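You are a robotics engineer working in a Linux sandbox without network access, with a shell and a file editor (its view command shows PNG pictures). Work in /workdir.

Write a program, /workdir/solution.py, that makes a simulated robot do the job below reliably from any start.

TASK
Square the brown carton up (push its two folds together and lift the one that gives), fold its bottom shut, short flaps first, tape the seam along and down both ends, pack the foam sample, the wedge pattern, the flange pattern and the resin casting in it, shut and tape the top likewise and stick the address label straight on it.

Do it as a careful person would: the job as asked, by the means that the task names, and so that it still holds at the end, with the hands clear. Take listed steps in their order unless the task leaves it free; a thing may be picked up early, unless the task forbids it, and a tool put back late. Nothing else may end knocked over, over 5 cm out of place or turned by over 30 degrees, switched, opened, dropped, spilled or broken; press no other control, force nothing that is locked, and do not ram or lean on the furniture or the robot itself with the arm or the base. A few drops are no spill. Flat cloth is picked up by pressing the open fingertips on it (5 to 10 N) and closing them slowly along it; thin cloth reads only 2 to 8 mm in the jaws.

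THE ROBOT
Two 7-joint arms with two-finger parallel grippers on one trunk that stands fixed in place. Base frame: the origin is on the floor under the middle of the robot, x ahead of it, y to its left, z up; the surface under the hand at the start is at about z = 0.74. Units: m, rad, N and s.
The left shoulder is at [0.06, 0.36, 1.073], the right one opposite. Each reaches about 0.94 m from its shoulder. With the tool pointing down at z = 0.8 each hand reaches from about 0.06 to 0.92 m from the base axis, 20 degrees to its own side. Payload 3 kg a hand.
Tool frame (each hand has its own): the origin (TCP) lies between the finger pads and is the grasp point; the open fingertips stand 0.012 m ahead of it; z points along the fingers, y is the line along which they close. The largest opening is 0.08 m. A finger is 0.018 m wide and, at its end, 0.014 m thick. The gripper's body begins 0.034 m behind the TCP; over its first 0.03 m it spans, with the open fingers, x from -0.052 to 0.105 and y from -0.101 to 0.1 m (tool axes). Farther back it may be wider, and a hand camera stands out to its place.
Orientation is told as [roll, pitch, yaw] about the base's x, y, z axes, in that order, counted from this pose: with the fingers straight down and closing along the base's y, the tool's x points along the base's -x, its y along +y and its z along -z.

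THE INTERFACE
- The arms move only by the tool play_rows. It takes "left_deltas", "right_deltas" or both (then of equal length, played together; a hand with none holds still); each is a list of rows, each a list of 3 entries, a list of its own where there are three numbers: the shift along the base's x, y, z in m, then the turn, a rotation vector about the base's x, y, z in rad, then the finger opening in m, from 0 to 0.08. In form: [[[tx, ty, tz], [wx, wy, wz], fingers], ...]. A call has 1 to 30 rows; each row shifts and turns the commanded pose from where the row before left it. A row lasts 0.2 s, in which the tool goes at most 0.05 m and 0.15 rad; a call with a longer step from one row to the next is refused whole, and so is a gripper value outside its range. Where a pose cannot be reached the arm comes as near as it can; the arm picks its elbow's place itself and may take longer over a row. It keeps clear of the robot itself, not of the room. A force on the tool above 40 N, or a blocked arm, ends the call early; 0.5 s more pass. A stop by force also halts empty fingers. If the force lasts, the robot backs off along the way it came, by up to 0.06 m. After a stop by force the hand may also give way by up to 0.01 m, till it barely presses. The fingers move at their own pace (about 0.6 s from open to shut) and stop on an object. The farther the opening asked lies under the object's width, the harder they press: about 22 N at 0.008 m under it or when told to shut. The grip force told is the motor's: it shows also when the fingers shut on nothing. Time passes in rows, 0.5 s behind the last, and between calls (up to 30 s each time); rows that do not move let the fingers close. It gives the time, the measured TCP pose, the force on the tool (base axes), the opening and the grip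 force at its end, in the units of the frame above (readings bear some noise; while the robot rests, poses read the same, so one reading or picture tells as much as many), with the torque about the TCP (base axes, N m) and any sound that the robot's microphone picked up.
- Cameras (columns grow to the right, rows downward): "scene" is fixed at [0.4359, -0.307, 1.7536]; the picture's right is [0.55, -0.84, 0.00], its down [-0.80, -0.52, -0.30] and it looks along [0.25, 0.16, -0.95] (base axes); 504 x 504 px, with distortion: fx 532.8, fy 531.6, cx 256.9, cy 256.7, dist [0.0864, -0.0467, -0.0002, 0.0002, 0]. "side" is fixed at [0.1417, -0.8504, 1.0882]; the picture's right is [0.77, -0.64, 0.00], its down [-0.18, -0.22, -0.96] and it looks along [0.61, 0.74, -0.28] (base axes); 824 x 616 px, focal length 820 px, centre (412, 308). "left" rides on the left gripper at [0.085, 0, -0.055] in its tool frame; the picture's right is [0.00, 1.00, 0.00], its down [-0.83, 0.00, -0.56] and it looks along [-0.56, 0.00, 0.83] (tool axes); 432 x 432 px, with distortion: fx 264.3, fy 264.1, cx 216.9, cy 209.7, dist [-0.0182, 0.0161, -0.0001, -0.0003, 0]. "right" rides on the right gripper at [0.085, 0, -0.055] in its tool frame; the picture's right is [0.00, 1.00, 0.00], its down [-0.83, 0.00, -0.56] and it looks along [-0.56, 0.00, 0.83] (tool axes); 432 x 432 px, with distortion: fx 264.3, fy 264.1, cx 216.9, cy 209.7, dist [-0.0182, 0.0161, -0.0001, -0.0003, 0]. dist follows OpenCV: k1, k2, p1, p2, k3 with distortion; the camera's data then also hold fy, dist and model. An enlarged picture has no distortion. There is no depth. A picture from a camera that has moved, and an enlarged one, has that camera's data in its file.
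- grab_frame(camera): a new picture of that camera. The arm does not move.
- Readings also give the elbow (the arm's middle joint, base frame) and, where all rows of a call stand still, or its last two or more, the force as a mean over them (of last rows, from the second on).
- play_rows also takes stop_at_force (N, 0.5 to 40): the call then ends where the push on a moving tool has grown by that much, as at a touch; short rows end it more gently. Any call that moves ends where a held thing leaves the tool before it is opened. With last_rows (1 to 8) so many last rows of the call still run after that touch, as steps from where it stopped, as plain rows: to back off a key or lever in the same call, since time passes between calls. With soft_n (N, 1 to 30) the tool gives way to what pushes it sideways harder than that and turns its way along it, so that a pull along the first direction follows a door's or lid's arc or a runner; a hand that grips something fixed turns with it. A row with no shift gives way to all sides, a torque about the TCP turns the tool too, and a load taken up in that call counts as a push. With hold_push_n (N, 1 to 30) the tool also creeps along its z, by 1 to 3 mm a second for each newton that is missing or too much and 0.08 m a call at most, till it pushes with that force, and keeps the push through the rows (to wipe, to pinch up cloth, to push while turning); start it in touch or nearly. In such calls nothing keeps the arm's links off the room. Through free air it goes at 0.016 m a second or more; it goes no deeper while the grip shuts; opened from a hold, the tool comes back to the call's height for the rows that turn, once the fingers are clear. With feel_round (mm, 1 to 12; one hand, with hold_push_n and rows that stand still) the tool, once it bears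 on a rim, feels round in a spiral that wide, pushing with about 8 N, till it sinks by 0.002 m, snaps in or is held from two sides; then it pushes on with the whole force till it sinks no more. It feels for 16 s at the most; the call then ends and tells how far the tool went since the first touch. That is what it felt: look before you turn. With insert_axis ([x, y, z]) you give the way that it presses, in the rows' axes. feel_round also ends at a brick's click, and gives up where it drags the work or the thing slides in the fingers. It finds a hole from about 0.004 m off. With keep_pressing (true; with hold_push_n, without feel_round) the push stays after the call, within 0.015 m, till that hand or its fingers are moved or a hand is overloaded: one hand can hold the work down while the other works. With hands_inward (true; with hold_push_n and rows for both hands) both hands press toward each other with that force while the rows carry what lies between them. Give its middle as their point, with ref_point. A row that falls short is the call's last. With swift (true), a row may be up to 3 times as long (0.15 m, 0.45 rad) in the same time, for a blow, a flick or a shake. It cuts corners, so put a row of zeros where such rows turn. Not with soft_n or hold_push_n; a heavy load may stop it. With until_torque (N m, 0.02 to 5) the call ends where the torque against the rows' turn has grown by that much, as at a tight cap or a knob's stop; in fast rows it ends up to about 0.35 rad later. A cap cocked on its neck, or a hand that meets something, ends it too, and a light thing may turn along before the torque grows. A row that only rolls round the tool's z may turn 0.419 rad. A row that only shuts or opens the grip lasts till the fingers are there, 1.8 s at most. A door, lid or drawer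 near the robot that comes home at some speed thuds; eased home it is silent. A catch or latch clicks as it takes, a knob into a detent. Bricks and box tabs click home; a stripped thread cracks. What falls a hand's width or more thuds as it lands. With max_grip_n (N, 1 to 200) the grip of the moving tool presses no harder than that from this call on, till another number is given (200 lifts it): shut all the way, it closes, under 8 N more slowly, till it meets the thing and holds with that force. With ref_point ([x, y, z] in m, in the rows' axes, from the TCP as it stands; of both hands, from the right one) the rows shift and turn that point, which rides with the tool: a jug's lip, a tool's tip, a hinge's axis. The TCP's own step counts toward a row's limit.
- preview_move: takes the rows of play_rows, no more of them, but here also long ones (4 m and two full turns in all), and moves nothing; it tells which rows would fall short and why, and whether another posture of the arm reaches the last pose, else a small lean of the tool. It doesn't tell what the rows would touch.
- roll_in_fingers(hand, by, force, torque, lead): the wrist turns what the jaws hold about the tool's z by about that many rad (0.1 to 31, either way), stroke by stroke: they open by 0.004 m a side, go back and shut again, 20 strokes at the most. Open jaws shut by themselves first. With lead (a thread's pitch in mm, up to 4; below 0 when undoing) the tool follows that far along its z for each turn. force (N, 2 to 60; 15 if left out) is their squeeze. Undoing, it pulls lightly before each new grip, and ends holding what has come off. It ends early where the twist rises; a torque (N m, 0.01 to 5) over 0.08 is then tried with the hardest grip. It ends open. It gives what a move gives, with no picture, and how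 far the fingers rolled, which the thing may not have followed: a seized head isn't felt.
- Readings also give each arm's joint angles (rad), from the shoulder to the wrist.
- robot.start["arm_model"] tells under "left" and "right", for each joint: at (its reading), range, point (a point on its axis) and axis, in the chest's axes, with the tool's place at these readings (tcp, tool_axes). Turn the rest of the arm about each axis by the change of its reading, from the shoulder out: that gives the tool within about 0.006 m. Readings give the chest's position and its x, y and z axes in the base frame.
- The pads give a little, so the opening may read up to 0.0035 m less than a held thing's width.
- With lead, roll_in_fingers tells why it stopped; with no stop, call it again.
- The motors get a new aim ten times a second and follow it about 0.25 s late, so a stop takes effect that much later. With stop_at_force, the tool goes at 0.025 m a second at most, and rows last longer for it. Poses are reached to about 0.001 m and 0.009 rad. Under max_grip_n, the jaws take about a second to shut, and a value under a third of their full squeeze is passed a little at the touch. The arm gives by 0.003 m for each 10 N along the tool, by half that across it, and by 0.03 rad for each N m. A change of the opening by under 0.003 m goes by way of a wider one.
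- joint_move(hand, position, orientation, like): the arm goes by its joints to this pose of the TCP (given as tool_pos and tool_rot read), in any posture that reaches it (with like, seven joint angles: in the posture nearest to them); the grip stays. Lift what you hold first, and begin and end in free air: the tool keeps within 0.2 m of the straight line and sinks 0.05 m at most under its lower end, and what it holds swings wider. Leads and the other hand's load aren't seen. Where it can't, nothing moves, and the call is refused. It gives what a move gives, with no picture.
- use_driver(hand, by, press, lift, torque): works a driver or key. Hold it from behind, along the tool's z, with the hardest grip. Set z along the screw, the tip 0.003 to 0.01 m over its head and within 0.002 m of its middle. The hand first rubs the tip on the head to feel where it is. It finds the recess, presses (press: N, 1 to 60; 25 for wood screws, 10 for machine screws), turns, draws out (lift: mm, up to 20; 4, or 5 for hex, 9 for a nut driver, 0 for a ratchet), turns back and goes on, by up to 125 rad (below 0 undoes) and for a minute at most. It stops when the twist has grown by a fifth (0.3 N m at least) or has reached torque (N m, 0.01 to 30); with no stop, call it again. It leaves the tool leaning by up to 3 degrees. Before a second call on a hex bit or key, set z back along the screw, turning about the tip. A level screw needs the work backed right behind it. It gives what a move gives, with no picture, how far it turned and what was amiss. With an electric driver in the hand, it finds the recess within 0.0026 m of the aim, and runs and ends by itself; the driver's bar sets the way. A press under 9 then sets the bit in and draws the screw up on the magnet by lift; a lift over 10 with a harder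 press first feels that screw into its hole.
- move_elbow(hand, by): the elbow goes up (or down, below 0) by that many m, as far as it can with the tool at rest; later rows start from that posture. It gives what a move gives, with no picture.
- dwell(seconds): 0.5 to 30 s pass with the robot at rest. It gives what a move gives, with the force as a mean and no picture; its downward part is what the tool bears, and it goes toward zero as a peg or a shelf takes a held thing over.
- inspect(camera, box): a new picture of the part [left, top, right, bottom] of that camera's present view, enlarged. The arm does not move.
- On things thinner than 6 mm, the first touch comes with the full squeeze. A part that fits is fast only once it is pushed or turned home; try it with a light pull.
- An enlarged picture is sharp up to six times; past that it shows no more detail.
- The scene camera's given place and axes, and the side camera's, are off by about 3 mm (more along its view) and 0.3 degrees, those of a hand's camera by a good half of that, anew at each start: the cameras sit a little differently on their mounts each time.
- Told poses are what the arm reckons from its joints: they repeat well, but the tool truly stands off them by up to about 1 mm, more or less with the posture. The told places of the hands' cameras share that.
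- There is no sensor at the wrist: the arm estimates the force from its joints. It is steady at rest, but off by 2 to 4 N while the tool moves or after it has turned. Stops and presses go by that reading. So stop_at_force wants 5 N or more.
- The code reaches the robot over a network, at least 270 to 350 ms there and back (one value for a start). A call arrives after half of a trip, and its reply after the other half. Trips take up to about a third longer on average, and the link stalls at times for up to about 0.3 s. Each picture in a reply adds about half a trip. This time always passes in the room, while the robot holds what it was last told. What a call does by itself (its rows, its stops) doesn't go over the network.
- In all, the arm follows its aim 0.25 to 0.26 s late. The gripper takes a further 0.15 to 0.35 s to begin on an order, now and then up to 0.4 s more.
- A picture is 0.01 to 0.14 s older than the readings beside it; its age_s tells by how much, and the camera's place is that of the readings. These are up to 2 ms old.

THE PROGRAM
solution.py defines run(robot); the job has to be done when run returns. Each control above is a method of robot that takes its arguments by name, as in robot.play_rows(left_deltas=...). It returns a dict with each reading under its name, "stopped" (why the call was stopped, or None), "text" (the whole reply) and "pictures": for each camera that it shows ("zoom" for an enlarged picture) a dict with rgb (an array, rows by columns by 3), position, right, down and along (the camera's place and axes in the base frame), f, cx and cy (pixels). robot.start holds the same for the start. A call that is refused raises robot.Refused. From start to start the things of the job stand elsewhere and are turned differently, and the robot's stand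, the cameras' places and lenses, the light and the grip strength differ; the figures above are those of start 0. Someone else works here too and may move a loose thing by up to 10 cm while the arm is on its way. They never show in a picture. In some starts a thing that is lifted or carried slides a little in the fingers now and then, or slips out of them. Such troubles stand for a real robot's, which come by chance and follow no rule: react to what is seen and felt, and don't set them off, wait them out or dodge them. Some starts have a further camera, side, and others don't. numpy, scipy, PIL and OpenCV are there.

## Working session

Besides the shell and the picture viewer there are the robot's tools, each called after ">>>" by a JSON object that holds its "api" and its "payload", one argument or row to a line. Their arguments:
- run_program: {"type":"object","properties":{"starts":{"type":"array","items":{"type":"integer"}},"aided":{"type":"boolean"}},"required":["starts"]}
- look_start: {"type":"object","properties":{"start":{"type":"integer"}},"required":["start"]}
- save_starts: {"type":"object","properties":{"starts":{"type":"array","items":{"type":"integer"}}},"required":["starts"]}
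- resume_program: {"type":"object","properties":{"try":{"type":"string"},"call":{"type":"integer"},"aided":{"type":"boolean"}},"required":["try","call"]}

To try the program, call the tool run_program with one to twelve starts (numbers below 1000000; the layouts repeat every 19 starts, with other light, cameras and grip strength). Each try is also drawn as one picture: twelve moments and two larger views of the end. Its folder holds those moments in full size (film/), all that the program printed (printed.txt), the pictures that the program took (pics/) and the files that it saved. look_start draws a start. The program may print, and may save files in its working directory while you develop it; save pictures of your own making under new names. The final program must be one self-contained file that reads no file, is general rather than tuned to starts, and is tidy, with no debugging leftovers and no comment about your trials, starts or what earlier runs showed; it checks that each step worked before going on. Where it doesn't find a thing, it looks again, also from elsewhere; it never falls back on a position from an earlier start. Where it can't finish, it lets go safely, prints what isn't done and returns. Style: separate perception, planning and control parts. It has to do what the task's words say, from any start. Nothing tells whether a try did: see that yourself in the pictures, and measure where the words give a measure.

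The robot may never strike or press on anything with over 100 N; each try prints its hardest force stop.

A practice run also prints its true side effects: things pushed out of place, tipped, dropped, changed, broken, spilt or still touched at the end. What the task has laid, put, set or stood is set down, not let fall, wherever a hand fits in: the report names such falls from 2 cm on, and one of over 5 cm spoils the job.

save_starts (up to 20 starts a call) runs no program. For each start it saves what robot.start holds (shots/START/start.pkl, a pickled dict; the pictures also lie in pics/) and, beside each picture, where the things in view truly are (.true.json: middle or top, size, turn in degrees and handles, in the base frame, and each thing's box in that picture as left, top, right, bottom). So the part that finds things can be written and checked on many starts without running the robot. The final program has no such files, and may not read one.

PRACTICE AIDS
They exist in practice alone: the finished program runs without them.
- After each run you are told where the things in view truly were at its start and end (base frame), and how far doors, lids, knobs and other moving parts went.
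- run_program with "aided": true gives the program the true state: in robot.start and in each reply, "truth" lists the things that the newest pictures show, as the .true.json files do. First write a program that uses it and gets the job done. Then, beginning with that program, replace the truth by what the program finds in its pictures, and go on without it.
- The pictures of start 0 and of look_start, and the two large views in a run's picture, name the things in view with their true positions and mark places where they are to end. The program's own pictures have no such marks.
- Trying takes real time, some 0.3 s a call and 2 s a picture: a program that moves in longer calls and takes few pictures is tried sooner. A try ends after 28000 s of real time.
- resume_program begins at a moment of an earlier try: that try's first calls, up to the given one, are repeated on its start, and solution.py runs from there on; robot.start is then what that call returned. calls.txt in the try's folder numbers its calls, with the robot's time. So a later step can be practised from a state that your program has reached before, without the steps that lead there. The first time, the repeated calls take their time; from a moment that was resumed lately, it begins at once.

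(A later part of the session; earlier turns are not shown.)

```bash
cd /workdir; cat src/2_perception.py
```

```text
# ======================================================================
# Perception: colours, outlines and model fitting
# ======================================================================

# Hue, its tolerance and the least strength, against the table as white.
COLOURS = {"card": (34, 14, 0.18), "tape": (37, 12, 0.57), "gun": (17, 32, 0.52),
           "red": (0, 17, 0.30), "yellow": (54, 11, 0.36), "green": (172, 22, 0.17),
           "blue": (-146, 22, 0.30)}


def ramp(value, width):
    return np.clip(0.5 + value / width, 0, 1).astype(np.float32)


class View:
    """One picture with its camera."""

    def __init__(self, picture, white=None):
        self.position = np.array(picture["position"], float)
        self.axes = np.array([picture[key] for key in ("right", "down", "along")], float)
        self.focal = vec(picture["f"], picture.get("fy", picture["f"]))
        self.centre = vec(picture["cx"], picture["cy"]) - 0.5
        self.radial = picture.get("dist", (0, 0))[:2]
        self.rgb = cv2.GaussianBlur(np.asarray(picture["rgb"], np.float32), (0, 0), 0.6)
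        self.clear = np.ones(self.rgb.shape[:2], np.float32)
        self.white = self.table_colour() if white is None else white
        self.maps = {}

    def project(self, points):
        local = (np.asarray(points) - self.position) @ self.axes.T
        flat = np.clip(local[..., :2] / np.maximum(local[..., 2:], 1e-3), -9, 9)
        square = np.minimum((flat ** 2).sum(-1, keepdims=True), 1.4)
        return self.centre + self.focal * flat * (
            1 + self.radial[0] * square + self.radial[1] * square ** 2)

    def read(self, image, pixels):
        """The image's values at the pixels; zero outside."""
        pixels = np.asarray(pixels, np.float32)
        flat = pixels.reshape(-1, 2)
        padded = np.zeros((len(flat) // 1024 * 1024 + 1024, 2), np.float32)
        padded[:len(flat)] = flat
        values = cv2.remap(image, padded.reshape(-1, 1024, 2), None, cv2.INTER_LINEAR)
        values = values.reshape(len(padded), -1)[:len(flat)]
        return values.reshape(pixels.shape[:-1] + image.shape[2:])

    def hide(self, parts, margin=3):
        """Leave out of account what these parts cover."""
        for part in parts:
            hull = cv2.convexHull(np.round(self.project(part)).astype(np.int32))
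            cv2.fillConvexPoly(self.clear, hull, 0)
            cv2.polylines(self.clear, [hull], True, 0, 2 * margin)

    def table_colour(self):
        """The colour of the bright, least tinted ground in front of the robot."""
        ground = np.mgrid[0.3:0.9:0.01, -0.7:0.3:0.01, TABLE:TABLE + 0.5].reshape(3, -1).T
        colours = self.read(self.rgb, self.project(ground))
        colours = colours[colours.min(1) > 15]
        if len(colours) < 100:
            colours = self.rgb.reshape(-1, 3) + 1
        colours = colours[colours.sum(1) >= np.percentile(colours.sum(1), 40)]
        warmth = np.log(colours[:, 0] / colours[:, 2])
        return np.median(colours[warmth < np.percentile(warmth, 15) + 0.2], axis=0)

    def likeness(self, colour):
        """For each pixel, from 0 to 1, how much it looks like the named colour."""
        if not self.maps:
            level = self.rgb / self.white
            red, green, blue = np.moveaxis(np.log(level + 0.04), -1, 0)
            a, b = red - (green + blue) / 2, (green - blue) * 0.866
            self.maps = {"hue": np.degrees(np.arctan2(b, a)).astype(np.float32),
                         "strength": np.hypot(a, b).astype(np.float32),
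                         "light": level.mean(-1).astype(np.float32)}
        if colour not in self.maps:
            hue, strength, light = (self.maps[key] for key in ("hue", "strength", "light"))
            if colour == "paper":
                self.maps[colour] = ramp(light - 0.8, 0.3) * ramp(0.22 - strength, 0.1)
            elif colour == "dark":
                self.maps[colour] = ramp(0.62 - light, 0.2) * ramp(0.33 - strength, 0.1)
            else:
                middle, tolerance, least = COLOURS[colour]
                self.maps[colour] = (ramp(tolerance - np.abs(wrap(hue - middle)), tolerance / 2)
                                     * ramp(strength - least, least) * ramp(light - 0.07, 0.06))
        return self.maps[colour]

    def find_edges(self, colour, pixels, normals, reach):
        """How far along each normal the colour ends, and whether it does."""
        steps = np.arange(-reach - 3, reach + 3.01, 0.5)
        lines = pixels[:, None] + normals[:, None] * steps[:, None]
        profile = self.read(self.likeness(colour), lines) * 1.0
        usable = self.read(self.clear, lines) > 0.99
        total = np.cumsum(profile, axis=1)
        middle = np.arange(6, len(steps) - 6)
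        fall = (total[:, middle - 1] - total[:, middle - 6]
                - total[:, middle + 5] + total[:, middle]) / 5
        fall *= usable[:, middle - 5] & usable[:, middle + 5]
        best = (fall * (1 - 0.35 * np.abs(steps[middle]) / reach)).argmax(1)
        rows = np.arange(len(pixels))
        window = self.read(self.rgb, lines[rows[:, None], middle[best, None] + np.arange(-5, 6)])
        change = np.einsum("nkc,nc->nk", np.diff(window, axis=1), window[:, -1] - window[:, 0])
        weight = np.maximum(change, 0) ** 2 + 1e-6
        fine = weight @ (np.arange(-4.5, 5) / 2) / weight.sum(1)
        return steps[middle[best]] + fine, fall[rows, best] > 0.35


def outline(view, parts, spacing=5.0):
    """Points on the visible outline of convex parts: two corners, a share and a normal each."""
    pixels = view.project(np.vstack(parts))
    starts = np.cumsum([0] + [len(part) for part in parts])
    hulls, found = [], []
    for start, stop in zip(starts, starts[1:]):
        ring = start + cv2.convexHull(pixels[start:stop].astype(np.float32),
                                      returnPoints=False).ravel()
        edges = pixels[np.roll(ring, -1)] - pixels[ring]
        lengths = np.linalg.norm(edges, axis=1) + 1e-9
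        normals = np.column_stack([edges[:, 1], -edges[:, 0]]) / lengths[:, None]
        hulls.append((normals, (normals * pixels[ring]).sum(1)))
        marks = np.arange(spacing / 2, min(lengths.sum(), 4000), spacing)
        ends = np.cumsum(lengths)
        edge = np.searchsorted(ends, marks)
        found.append((ring[edge], np.roll(ring, -1)[edge],
                      1 - (ends[edge] - marks) / lengths[edge], normals[edge]))
    first, second, share, normals = (np.concatenate(column) for column in zip(*found))
    spots = pixels[first] + share[:, None] * (pixels[second] - pixels[first])
    keep = ((view.read(view.clear, spots + 3 * normals) > 0.99)
            & (view.read(view.clear, spots - 3 * normals) > 0.99))
    for planes, offsets in hulls:
        for gap in (0.7, 3.0):
            keep &= ((spots + gap * normals) @ planes.T - offsets).max(1) > 0
    return first[keep], second[keep], share[keep, None], normals[keep]


class Fit(NamedTuple):
    values: np.ndarray
    score: float                 # share of the visible outline that was matched
    count: int                   # number of visible outline points


def fit(views, colour, model, guess, spread, reaches=(14, 9, 6, 4, 3, 3), spacing=5.0):
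    """Move a model, a function from values to convex parts, onto the colour's outline."""
    guess, spread = np.array(guess, float), np.array(spread, float)
    values, score, count = guess, 0.0, 0
    for reach in reaches:
        parts = model(values)
        clouds = np.array([np.vstack(parts)] + [np.vstack(model(values + step))
                                                for step in np.diag(spread * 0.01)])
        slopes, errors, count = [], [], 0
        for view in views:
            first, second, share, normals = outline(view, parts, spacing)
            if not len(first):
                continue
            pixels = view.project(clouds)
            spots = pixels[:, first] + share * (pixels[:, second] - pixels[:, first])
            offsets, seen = view.find_edges(colour, spots[0], normals, reach)
            slopes.append((((spots[1:] - spots[0]) * normals).sum(-1).T / 0.01)[seen])
            errors.append(offsets[seen])
            count += len(first)
        if sum(map(len, errors)) < 6:
            return Fit(values, 0.0, count)
        slopes, errors = np.vstack(slopes), np.concatenate(errors)
        step = np.zeros(len(values))
        for width in (reach, reach / 2, reach / 3, reach / 4):
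            weighted = slopes.T / (1 + ((errors - slopes @ step) / width) ** 2)
            step = np.linalg.solve(weighted @ slopes + 4 * np.eye(len(step)),
                                   weighted @ errors - 4 * (values - guess) / spread)
        values = values + step * spread
        score = np.sum(np.abs(errors - slopes @ step) < 1.6) / count
    return Fit(values, score, count)


def placed(parts):
    """The model of rigid parts standing at (x, y, yaw)."""
    return lambda values: [Place(*values[:3]).to_base(part) for part in parts]


def evidence(views, colour, points):
    """From -1 to 1, whether the views show the colour at the points; 0 where unseen."""
    total, weight = 0.0, 0.0
    for view in views:
        pixels = view.project(points)
        clear = view.read(view.clear, pixels)
        total = total + clear * (2 * view.read(view.likeness(colour), pixels) - 1)
        weight = weight + clear
    return total / np.maximum(weight, 1)


def inner_points(parts, count):
    """Points spread through the parts, out to their corners."""
    rng = np.random.default_rng(0)
    sizes = vec(*[np.prod(np.sort(np.ptp(part, axis=0))[1:]) for part in parts])
    return np.vstack([rng.dirichlet(np.full(len(part), 1.6 / len(part)), share) @ part
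                      for part, share in zip(parts, np.ceil(count * sizes / sizes.sum()).astype(int))])


def search(views, marks, area, yaws, step, keep=3):
    """The most likely places in the area (x0, x1, y0, y1) for points of given colours."""
    grid = np.mgrid[area[0]:area[1]:step, area[2]:area[3]:step, TABLE:TABLE + 0.5].reshape(3, -1).T
    total = sum(len(points) for _, points in marks)
    found = []
    for yaw in yaws:
        turned = [(colour, points @ spin(Z, yaw).T) for colour, points in marks]
        colour, points = turned[0]
        sample = points[::max(1, len(points) // 8)]
        spots = grid[evidence(views, colour, grid[:, None] + sample).mean(1) > -0.2]
        if len(spots):
            scores = sum(evidence(views, colour, spots[:, None] + points).sum(1)
                         for colour, points in turned) / total
            found += [(scores[i], Place(*spots[i, :2], yaw)) for i in np.argsort(-scores)[:40]]
    best = []
    for score, place in sorted(found, reverse=True):
        if len(best) < keep and score > 0.1 and all(
                place.distance(other) > 0.04 or abs(wrap(place.yaw - other.yaw)) > 40
                for other in best):
            best.append(place)
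    return best


def around(place, reach):
    return place.x - reach, place.x + reach, place.y - reach, place.y + reach


def best_fit(views, colour, model, guesses, spread, least, **options):
    """The best of the fits from several guesses, or None where none is good."""
    fits = [fit(views, colour, model, guess, spread, **options) for guess in guesses]
    fits = [f for f in fits if f.score >= least and f.count >= 12]
    return max(fits, key=lambda f: f.score, default=None)
```

```bash
cd /workdir; cat dev/base.py; for f in lib1 lib2 lib3; do echo "#### $f"; cat dev/$f.py; done
```

```text
import numpy as np, time, json
from scipy.spatial.transform import Rotation as Rot, Slerp
np.set_printoptions(precision=4,suppress=True,linewidth=160)
DOWN=np.diag([-1.,1,-1])
def V(*a): return np.array(a,float)
def unit(v): v=np.asarray(v,float); return v/np.linalg.norm(v)
def rv(v): return Rot.from_rotvec(v).as_matrix()
def rz(a): return rv([0,0,a])
def ry(a): return rv([0,a,0])
def rx(a): return rv([a,0,0])
def logm(R): return Rot.from_matrix(R).as_rotvec()
rad=np.radians; deg=np.degrees
def frame(z,y=None,x=None):
    z=unit(z)
    if y is not None:
        y=unit(y-z*np.dot(y,z)); x=np.cross(y,z)
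    else:
        x=unit(x-z*np.dot(x,z)); y=np.cross(z,x)
    return np.column_stack([x,y,z])
def split(h,R):
    q=Rot.from_matrix(R@DOWN).as_quat(); mid=rad(-65 if h=='left' else 50)
    y=(2*np.arctan2(q[2],q[3])-mid+np.pi)%(2*np.pi)-np.pi+mid
    return y,logm(rz(-y)@R@DOWN)
def log_(*a):
    with open('log.txt','a') as f: f.write(' '.join(str(x) for x in a)+'\n')
class Abort(Exception): pass
class Bot:
    showq=False
    def __init__(s,robot):
        s.robot=robot; s.r=robot.start; s.cmd={}; s.grip={}; s.truth={}
        for h in('left','right'):
            s.sync(h); w=s.r[h+'_gripper_width']; s.grip[h]=0.0 if s.r[h+'_grip_force']>3 else min(0.08,max(0,w))
        s.take(s.r)
    def take(s,r):
        if 'left_tool_pos' in r: s.r=r
        for t in r.get('truth',[]) or []: s.truth[t['name']]=t
        s.last=r
        return r
    def pose(s,h):
        return np.array(s.r[h+'_tool_pos']), Rot.from_euler('xyz',s.r[h+'_tool_rot']).as_matrix()@DOWN
    def force(s,h): return np.array(s.r[h+'_ft_force'])
    def sync(s,h): s.cmd[h]=s.pose(h)
    def rows(s,h,way,step,turn):
        p,R=s.cmd[h]; g=s.grip[h]; out=[]
        for w in way:
            p2=p if w[0] is None else np.array(w[0],float); R2=R if len(w)<2 or w[1] is None else w[1]
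            if len(w)>2 and w[2] is not None: g=w[2]
            dv=logm(R2@R.T); n=max(1,int(np.ceil(max(np.linalg.norm(p2-p)/step,np.linalg.norm(dv)/turn)-1e-6)))
            if len(w)>3: n=max(n,w[3])
            if np.linalg.norm(dv)>1.2:
                (y1,s1),(y2,s2)=split(h,R),split(h,R2); n=max(n,int(np.ceil((abs(y2-y1)+np.linalg.norm(s2-s1)*0.7)/turn)))
                Rs=[rz(y1+(y2-y1)*k)@rv(s1+(s2-s1)*k)@DOWN for k in np.linspace(0,1,n+1)]
                out+=[[((p2-p)/n).tolist(),logm(B@A.T).tolist(),float(g)] for A,B in zip(Rs,Rs[1:])]; p,R=p2,R2; continue
            out+=[[((p2-p)/n).tolist(),(dv/n).tolist(),float(g)]]*n; p,R=p2,R2
        return out,(p,R),g
    def go(s,left=None,right=None,step=0.04,turn=0.14,log='',soft=False,**kw):
        rows={};end={}
        for h,w in(('left',left),('right',right)):
            if w is not None: rows[h],end[h],s.grip[h]=s.rows(h,w,step,turn)
        n=max(map(len,rows.values()))
        for h in rows: rows[h]=rows[h]+[[[0,0,0],[0,0,0],s.grip[h]]]*(n-len(rows[h]))
        for i in range(0,n,30):
            r=s.take(s.robot.play_rows(**{h+'_deltas':rows[h][i:i+30] for h in rows},**kw))
            short='approached as far' in r['text'] or 'short by' in r['text']
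            if r['stopped'] or short: break
        s.short=short
        for h in rows:
            s.cmd[h]=end[h]; p,R=s.pose(h); e=p-end[h][0]; ea=np.linalg.norm(logm(R@end[h][1].T))
            f=lambda v,k=1,d=0:','.join(f'{x*k:.{d}f}' for x in v)
            log_(f"[{r['time']:.0f}] {log} {h[0]} p{f(p,1000)} e{f(e,1000,1)} a{ea*1000:.0f} F{f(s.force(h))} M{f(r[h+'_moment'],1,1)} w{r[h+'_gripper_width']*1000:.1f}", ('q'+f(r[h+'_joint angles'],1,1) if s.showq else ''),'STOP '+r['stopped'][:70] if r['stopped'] else '')
            if r['stopped'] or short or kw.get('hold_push_n') or kw.get('soft_n'): s.sync(h)
        for l in r['text'].split('\n'):
            if not l.startswith(('time','left_','right_','chest','left joints','right joints','stopped','stops so')): log_('   >',l)
        if (short or r['stopped']) and not soft and not kw.get('stop_at_force'): s.state('abort'); raise Abort()
        return r
    def go2(s,way,step=0.04,turn=0.14,**kw):
        """way: list of (left,right) waypoints, played in step with each other"""
        L=[];R=[];cur=dict(s.cmd)
        for w in way:
            n=w[2] if len(w)>2 else 1; full=[]
            for h,x in zip(('left','right'),w):
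                x=tuple(x or ())+(None,)*3; p=cur[h][0] if x[0] is None else x[0]; Rm=cur[h][1] if x[1] is None else x[1]
                n=max(n,int(np.ceil(max(np.linalg.norm(p-cur[h][0])/step,np.linalg.norm(logm(Rm@cur[h][1].T))/turn)-1e-6)))
                n=max(n,int(np.ceil(1.3*np.linalg.norm(logm(Rm@cur[h][1].T))/turn)) if np.linalg.norm(logm(Rm@cur[h][1].T))>1.2 else 0)
                cur[h]=(p,Rm); full.append((p,Rm,x[2]))
            L.append(full[0]+(n,)); R.append(full[1]+(n,))
        return s.go(left=L,right=R,step=step,turn=turn,**kw)
    def mv(s,h,p=None,R=None,g=None,n=1,**kw): return s.go(**{h:[(p,R,g,n)]},**kw)
    def pic(s,cam): return s.take(s.robot.grab_frame(camera=cam))['pictures'][cam]
    def zoom(s,cam,box): return s.take(s.robot.inspect(camera=cam,box=[int(b) for b in box]))['pictures']['zoom']
    def state(s,tag=''):
        o=[];fl={}
        for t in s.last.get('truth',[]):
            n=t['name'].replace('brown carton','C')
            if 'now' in t: fl[''.join(w[0] for w in n.split()[1:3])]=f"{t['now']:.1f}".replace('.0','')
            elif n in('C','red tape gun') or 'tape' in n or (n=='address label' and 'L' in tag): o.append(f"{n[-3:]}:{t['centre']} y{t['yaw']:.0f} t{t['tilt']}")
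        log_('   T',tag,' '.join(o),' '.join(f'{k}={fl[k]}' for k in sorted(fl,key=lambda k:k[::-1])))
CAMP=V(0.085,0,-0.055); CAMZ=unit(V(-0.56,0,0.83))
def look_pose(target,az,el,dist):
    """tool pose whose camera looks at target along azimuth az, elevation el (down)"""
    d=V(np.cos(az)*np.cos(el),np.sin(az)*np.cos(el),-np.sin(el))
    tilt=np.arcsin(0.5593)
    R=rz(az)@ry(-(np.pi/2-el-tilt))@DOWN
    return np.array(target)-d*dist-R@CAMP,R
def project(c,P):
    d=np.atleast_2d(P)-c['position']; x=d@c['right']/(d@c['along']); y=d@c['down']/(d@c['along'])
    if 'dist' in c:
        k1,k2,p1,p2,k3=c['dist']; r2=x*x+y*y; f=1+k1*r2+k2*r2*r2+k3*r2**3
        x,y=x*f+2*p1*x*y+p2*(r2+2*x*x), y*f+p1*(r2+2*y*y)+2*p2*x*y
    return np.stack([c['cx']+c['f']*x,c['cy']+c.get('fy',c['f'])*y],-1)
def rays(c,uv):
    uv=np.atleast_2d(uv).astype(float); xd=(uv[:,0]-c['cx'])/c['f']; yd=(uv[:,1]-c['cy'])/c.get('fy',c['f']); x,y=xd,yd
    if 'dist' in c:
        k1,k2,p1,p2,k3=c['dist']
        for _ in range(8):
            r2=x*x+y*y; f=1+k1*r2+k2*r2*r2+k3*r2**3
            x,y=(xd-2*p1*x*y-p2*(r2+2*x*x))/f,(yd-p1*(r2+2*y*y)-2*p2*x*y)/f
    return np.outer(x,c['right'])+np.outer(y,c['down'])+np.array(c['along'])
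def on_z(c,uv,z):
    d=rays(c,uv); return np.array(c['position'])+d*((z-c['position'][2])/d[:,2])[:,None]
def _rod(a,t):
    K=np.array([[0,-a[2],a[1]],[a[2],0,-a[0]],[-a[1],a[0],0]]); return np.eye(3)+np.sin(t)*K+(1-np.cos(t))*K@K
class Kin:
    def __init__(s,m):
        s.at=np.array(m['at']); s.lo,s.hi=np.array(m['range']).T; s.pt=np.array(m['point'])+[0,0,1.0731]
        s.ax=np.array([unit(a) for a in m['axis']]); s.tcp=np.array(m['tcp'])+[0,0,1.0731]; s.R0=np.array(m['tool_axes']).T
    def fk(s,q):
        R=np.eye(3); t=np.zeros(3); P=[];A=[]
        for i in range(7):
            P.append(R@s.pt[i]+t); A.append(R@s.ax[i]); Ri=_rod(s.ax[i],q[i]-s.at[i])
            t=t+R@(s.pt[i]-Ri@s.pt[i]); R=R@Ri
        return R@s.tcp+t,R@s.R0,np.array(P),np.array(A)
    def ik(s,p,R,q,it=60,pull=0.05):
        q=np.array(q,float); mid=(s.lo+s.hi)/2; half=(s.hi-s.lo)/2
        for k in range(it):
            p0,R0,P,A=s.fk(q); e=np.r_[p-p0,0.3*logm(R@R0.T)]
            if np.linalg.norm(e)<2e-4 and k>2: break
            J=np.vstack([np.cross(A,p0-P).T,0.3*A.T]); x=(q-mid)/half
            Wi=np.ones(7)
            for _ in range(3):
                Jp=(J*Wi).T@np.linalg.inv((J*Wi)@J.T+4e-4*np.eye(6)); dq=Jp@e-(np.eye(7)-Jp@J)@(Wi*pull*x**5)
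                bad=((q+dq>s.hi)|(q+dq<s.lo))&(Wi>0)
                if not bad.any(): break
                Wi[bad]=0
            q=np.clip(q+dq*min(1,0.25/np.abs(dq).max()),s.lo,s.hi)
        p0,R0,P,A=s.fk(q)
        return q,np.linalg.norm(p-p0),np.linalg.norm(logm(R@R0.T))
    def path(s,q,way,n=12):
        p,R=s.fk(q)[:2]; out=[]
        for p2,R2 in way:
            dv=logm(R2@R.T); worst=0
            for k in range(1,n+1):
                q,e,a=s.ik(p+(p2-p)*k/n,rv(dv*k/n)@R,q,it=20); worst=max(worst,e+0.3*a)
            out.append((q,worst)); p,R=p2,R2
        return out
def zoom_at(b,cam,P,half):
    c=b.robot.start['pictures'].get(cam) if cam in('side','scene') else None
    if c is None: c=CAMS[cam]
    u,v=project(c,P)[0]; d=(P-c['position'])@c['along']; r=half*c['f']/d; h,w=c['rgb'].shape[:2]
    r=min(r,w/2); rv_=r*h/w; u=np.clip(u,r,w-r); v=np.clip(v,rv_,h-rv_)
    return b.zoom(cam,[u-r,v-rv_,u+r,v+rv_])
CAMS={}

Z=V(0,0,1)
import os
def start_no():
    import re
    m=re.search(r'start(\d+)',os.getcwd()); return int(m.group(1)) if m else -1
def box_frame(b):
    """true centre and axes (a, w, up) of the squared carton"""
    T=b.truth; F=V(*T['brown carton']['centre']); I=V(*T['brown carton inside']['top'])
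    ax=[t['axis'] for t in b.last['truth'] if t['name'].endswith('wall')] or [T['brown carton left wall']['axis']]
    up=-unit(V(*ax[0])); y=rad(T['brown carton']['yaw']); a=V(np.cos(y),np.sin(y),0); a=unit(a-up*(a@up)); w=np.cross(a,up)
    if w@(I-F)<0: a,w=-a,-w
    th=rad(T['brown carton left wall']['now'])
    return F+w*(0.00175+0.08*np.sin(th))+a*0.08*np.cos(th),a,w,up

def run(robot):
    t0=time.time(); b=Bot(robot)
    try: main(b,start_no())
    except Abort: pass
    log_('wall',time.time()-t0)
def side(b,P,half=0.25):
    if 'side' not in b.robot.start['pictures'] and 'side' not in CAMS:
        try: CAMS['side']=b.pic('side')
        except b.robot.Refused: return
    zoom_at(b,'side',P,half)
#### lib1
TIP=V(-0.009,0,0.012)
def move_item(b,name,to):
    t=b.truth[name]; p=V(*t['centre']); y=(t['yaw']+90)%180-90 if 'flange' not in name else -30
    if y>45: y-=180
    R=rz(rad(y))@DOWN; p[2]=0.758; q=V(*to,0.759)
    b.go(left=[(p+Z*0.09,R,0.078),(p+Z*0.03,),(p,None,None,3),(p,None,0.0,1)])
    b.go(left=[(p,None,None,2),(p+Z*0.08,),(q+Z*0.08,),(q+Z*0.02,),(q,None,None,3),(q,None,0.078,4),(q+Z*0.08,)])
def square(b,over=132,wait=0,dzr=0,dzl=0):
    C=b.truth['brown carton']; c=V(*C['centre'][:2],0.74); y=rad(C['yaw']); a=V(np.cos(y),np.sin(y),0); bb=np.cross(Z,a)
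    def L(tl,sq):
        R=frame(-Z*np.cos(rad(tl))+a*np.sin(rad(tl)),x=-a)
        return c+a*(sq-0.11)+Z*(0.001+dzl+0.018*np.sin(rad(tl)))-R@TIP,R
    RR=frame(-Z*np.cos(rad(15))-a*np.sin(rad(15)),x=-bb); g=0.018
    def Rr(th,sq,dn=0):
        return c+a*(0.11+0.16*np.cos(rad(th))-sq)+Z*(0.0045+dzr+0.16*np.sin(rad(th))-dn)-RR@V(0,-g/2,0.012),RR
    pL,RL=L(5,-0.008); pR=Rr(2,-0.008)[0]
    b.go2([((pL+Z*0.1,RL,0.05),(pR+Z*0.1,RR,g)),((pL+Z*0.02,),(pR+Z*0.02,)),((pL,),(pR,),3)])
    b.go2([(L(5,0),Rr(2,0),2),(L(5,0.009),Rr(2,0.009),3)])
    sq=lambda t:np.interp(t,[10,30,70,90],[0.009,0.004,0.001,0.0])
    dn=lambda t:np.interp(t,[30,60,80,105,130],[0,0.002,0.004,0.004,0.002])
    sl=lambda t:np.interp(t,[10,30,50,70,90],[0.009,0.004,0.002,-0.002,-0.016])
    b.go2([(L(np.interp(t,[25,55],[5,25]),sl(t)),Rr(t,sq(t),dn(t))) for t in [3,4,6,8,11,14,17,20]+list(range(25,91,5))]); b.state('90')
    b.go(left=[(b.cmd['left'][0]-a*0.03+Z*0.01,),(b.cmd['left'][0]-a*0.12+Z*0.12,)]); b.state('left gone')
    if b.truth['brown carton left wall']['now']<75: raise Abort()
    b.go(right=[Rr(t,0,dn(t)) for t in np.linspace(94,over,9)]); b.state(str(over))
    if wait: b.robot.dwell(seconds=wait)
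    b.go(right=[Rr(t,0,dn(t)*(t>75)) for t in np.linspace(over,68,13)]+[(Rr(64,0)[0]+Z*0.008+a*0.004,None,None,3),(Rr(64,0)[0]+Z*0.03+a*0.03,None,None,3)]); b.state('free')
    if b.truth['brown carton left wall']['now']<50: raise Abort()
def drag(b,to,yaw):
    for k in range(4):
        C=b.truth['brown carton']; y=rad(C['yaw']); a=V(np.cos(y),np.sin(y),0); p=V(*C['centre'][:2],0.7525+0.012)+a*0.08
        dy=(yaw-y+np.pi)%(2*np.pi)-np.pi; q=V(*to,p[2])+V(np.cos(yaw),np.sin(yaw),0)*0.08
        if abs(dy)<0.04 and np.linalg.norm(q-p)<0.01: break
        dy=np.clip(dy,-0.3,0.3); R=rz((y+np.pi)%np.pi-np.pi/2)@DOWN; p=p+a*0.03; q=q+V(np.cos(yaw),np.sin(yaw),0)*0.03
        b.go(right=[(p+Z*0.06,R,0.08),(p+Z*0.004,None,None,3),(p-Z*0.002,None,None,3),(q-Z*0.002,rz(dy)@R,None,int(max(abs(dy)/0.08,np.linalg.norm(q-p)/0.012))+1),(None,None,None,1),(q+Z*0.04,)]); b.state('dragged')
def clamp_pose(c,a,s,roll,gap,be=50):
    R=rv(-a*roll)@frame(-Z*np.cos(rad(be))+s*a*np.sin(rad(be)),x=-s*a)
    return c-s*a*(0.1135+gap)-R@TIP,R
def quarter(b,c,a,hx,hz,to=None,off=(0,0),r0=-45):
    """c centre; hx,hz half sizes along b and z now; pitch away from the robot"""
    bb=np.cross(Z,a); o=bb*off[0]+Z*off[1]; to=c if to is None else to
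    P=lambda p,r,gap,g=None:[clamp_pose(p,a,s,rad(r),gap)+(g,) for s in(1,-1)]
    b.go2([P(c+o+Z*0.1,r0,0.06,0.05),P(c+o,r0,0.05),P(c+o,r0,0.025)+[2],P(c+o,r0,-0.004)+[7]],log='clamp'); b.state('clamped')
    way=[P(c+o+Z*0.015,r0,-0.004)+[2]]
    for k in np.linspace(0,1,13)[1:]:
        ph=k*np.pi/2; m=c*(1-k)+to*k; m[2]=0.74+hx*np.sin(ph)+hz*np.cos(ph)+0.015
        e=m+rv(-a*ph)@o; way.append(P(e,r0+90*k,-0.004))
    b.go2(way,log='turned'); b.state('turned')
    e=e-Z*0.0155
    b.go2([P(e,r0+90,-0.004)+[3]],log='down'); b.state('down')
    b.go2([P(e,r0+90,0.006)+[3],P(e+Z*0.02,r0+90,0.04)],log='free'); b.state('free')
#### lib2
def touch(R,g,hinge,inward,phi,r,press=0.0,along=0.0):
    """tool place at which the fingertips just touch the outside of a flap folded by phi"""
    phi=rad(phi); d=Z*np.cos(phi)+inward*np.sin(phi); m=-inward*np.cos(phi)+Z*np.sin(phi)
    C=np.array([[x,y,0] for x in(-0.009,0.009) for y in(-g/2-0.014,g/2+0.014)])@R.T
    return hinge+d*r+m*(0.0035-press-(C@m).min())-R@V(0,0,0.012)+np.cross(Z,inward)*along
def stand(b):
    c,a,w,up=box_frame(b); a=a*np.sign(-a[1]); a=unit(a*V(1,1,0)); return c,a,np.cross(Z,a)
def tilted(inw,be): return frame(-Z*np.cos(rad(be))+inw*np.sin(rad(be)),x=-inw)
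def short_flaps(b,c,a,w,over=130,back=60,dw=0.03):
    H={s:c-s*a*0.11+Z*0.044-w*dw for s in(1,-1)}
    def S(phi,press=0.0025,up=0):
        be=rad(np.interp(phi,[90,130],[40,30])); r=np.interp(phi,[60,90,130],[0.052,0.045,0.036]); o=[]
        for s in(1,-1):
            R=frame(-Z*np.cos(be)+s*a*np.sin(be),x=-w); o.append((touch(R,0.0,H[s],s*a,phi,r,press)+Z*up,R,0.0))
        return o
    b.go2([S(0,-0.06,0.02),S(0,-0.006)]+[S(p) for p in range(0,91,9)]); b.state('90')
    b.go2([S(p) for p in np.linspace(97,over,6)]); b.state(str(over))
    b.go2([S(p,0) for p in np.linspace(over-10,back,7)]+[S(20,0,0.02),S(0,-0.03,0.08)]); b.state('free')
def stretch(h,p,R):
    S=V(0.06,0.36 if h=='left' else -0.36,1.073); z=R[:,2]; d=p-0.21*z-S; return np.linalg.norm(d-0.088*unit(d-z*(d@z)))
def long_flaps(b,c,a,w,n0=0,f0=0):
    pA=c+w*0.045+Z*(0.044+0.0035+0.012-0.013)
    for k in np.arange(0,0.3,0.03):
        RA=frame(-Z+a*k,x=w)
        if stretch('left',pA+Z*0.115,RA)<0.705: break
    def N(phi,press=0.002,up=0):
        R=tilted(w,58); return touch(R,0.04,c-w*0.08+Z*0.048,w,phi,np.interp(phi,[0,50,90],[0.062,0.052,0.044]),press)+Z*up,R,0.04
    def F(phi,press=0.002,up=0):
        k=np.interp(phi,[f0,80],[lean,0.0]); R=frame(-Z+a*0.05+w*k,x=w)
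        if rad(phi)<np.arctan(k):
            d=Z*np.cos(rad(phi))-w*np.sin(rad(phi)); return c+w*(0.0835-press)+Z*(0.048+up)+d*0.08+R[:,2]*0.02-R@V(-0.009,0,0.012),R,0.0
        return touch(R,0.0,c+w*0.08+Z*0.048,-w,phi,np.interp(phi,[0,50,90],[0.06,0.051,0.044]),press)+Z*up,R,0.0
    for lean in np.arange(0,0.8,0.03):
        if stretch('left',*F(f0,-0.012,0.04)[:2])<0.708: break
    log_('lean',k,lean)
    b.go(left=[(pA+Z*0.14-a*0.05,RA,0.08),(pA+Z*0.11,),(pA+Z*0.05,None,None,3),(pA,None,None,5)],right=[(N(n0,-0.06,0.04)[0]+a*0.12,N(0)[1],0.04),N(n0,-0.04),N(n0,-0.006)]); b.state('held')
    b.go(right=[N(p) for p in list(range(n0,46,5))+list(range(52,91,7))]+[N(90,0.004)]); b.state('90')
    RB=tilted(w,58); pB=c-w*0.0835+Z*0.03-RB@TIP
    b.go(left=[(pA+Z*0.05,None,None,3),(pA+Z*0.115,),F(f0,-0.012,0.04),F(f0,-0.012),F(f0,-0.004)])
    b.go(right=[N(p,0) for p in(88,76,64,52,40)]+[N(30,-0.015),(pB-w*0.015+Z*0.03,RB,0.05),(pB-w*0.01,),(pB,None,None,3)]); b.state('braced')
    b.go(left=[F(p) for p in list(range(f0,46,5))+list(range(52,91,7))]+[F(90,0.003)]); b.state('shut')
    b.go(left=[F(p,0) for p in(88,76,64,52,40)]+[F(35,-0.015,0.06)],right=[(None,None,None,5),(pB-w*0.04,),(pB-w*0.04+a*0.15+Z*0.1,)]); b.state('free')
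def shift(b,c,a,to,yaw,roll=20,dz=0.01):
    a2=V(np.cos(yaw),np.sin(yaw),0); c=c+Z*dz; to=V(*to,c[2])
    P=lambda p,a,gap,g=None:[clamp_pose(p,a,s,rad(roll),gap)+(g,) for s in(1,-1)]
    b.go2([P(c,a,0.025,0.05),P(c,a,-0.004)+[7],P(c+Z*0.008,a,-0.004)+[2]]+[P((c*(1-k)+to*k)+Z*0.008,unit(a*(1-k)+a2*k),-0.004) for k in np.linspace(0,1,6)[1:]]+[P(to,a2,-0.004)+[3]],log='shift')
    b.go2([P(to,a2,0.006)+[3],P(to+Z*0.02,a2,0.04)]); b.state('free')
#### lib3
def gun_pose(roller,t,tilt,ug=0.058,slip=0):
    fwd=np.cross(t,Z); al=rad(40-tilt)
    u=-Z*np.cos(al)+fwd*np.sin(al); v=np.cross(-t,u)
    R=np.column_stack([-u,v,t])@ry(slip); return roller-u*(0.2355-ug)+v*0.034,R
def slip_of(b):
    G=b.truth['red tape gun']; R=b.pose('right')[1]; d=R.T@(V(*G['centre'])-V(*G['handles'][0]))
    s=np.arctan2(d[2],-d[0]); log_('slip',round(deg(s),1),d,R.T@(V(*G['handles'][0])-b.pose('right')[0])); return s
def take_gun(b,to,t):
    G=b.truth['red tape gun']; y=rad(G['yaw']); u=V(np.cos(y),np.sin(y),0); log_(G)
    H=V(*G['handles'][0])+u*0.058; R=rz(y)@DOWN
    b.go(right=[(H+Z*0.2,R,0.045),(H+Z*0.03,R),(H,R,None,3),(H,R,0.0,4)])
    way=gun_way(H,to,t); b.go(right=[(H+Z*0.03,None,None,4)]+way[:1],log='lift'); b.go(right=way[1:],log='up')
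def gun_way(H,to,t):
    M=V(0.58,-0.47,0.99); t=rz(rad(-14))@t; p,R=gun_pose(to,t,53); e=180+deg(np.arctan2(t[1],t[0]))
    return [(M,rz(rad(87))@DOWN,None,14)]+[(M*(1-s)+p*s,rz(rad(100+(e-100)*s*s))@ry(rad(90*s))@rz(rad(-13))@DOWN) for s in np.linspace(0,1,10)[1:]]
def hold_flaps(b,c,a,w,at=-0.08,be=50,press=0.006):
    R=tilted(a,be); p=c+a*at+Z*0.0515-R@V(0.009,0,0.012)
    b.go(left=[(p+Z*0.1-a*0.03,R,0.06),(p+Z*0.05,),(p,None,None,8),(p-Z*press,None,None,3)]); b.state('held')
```

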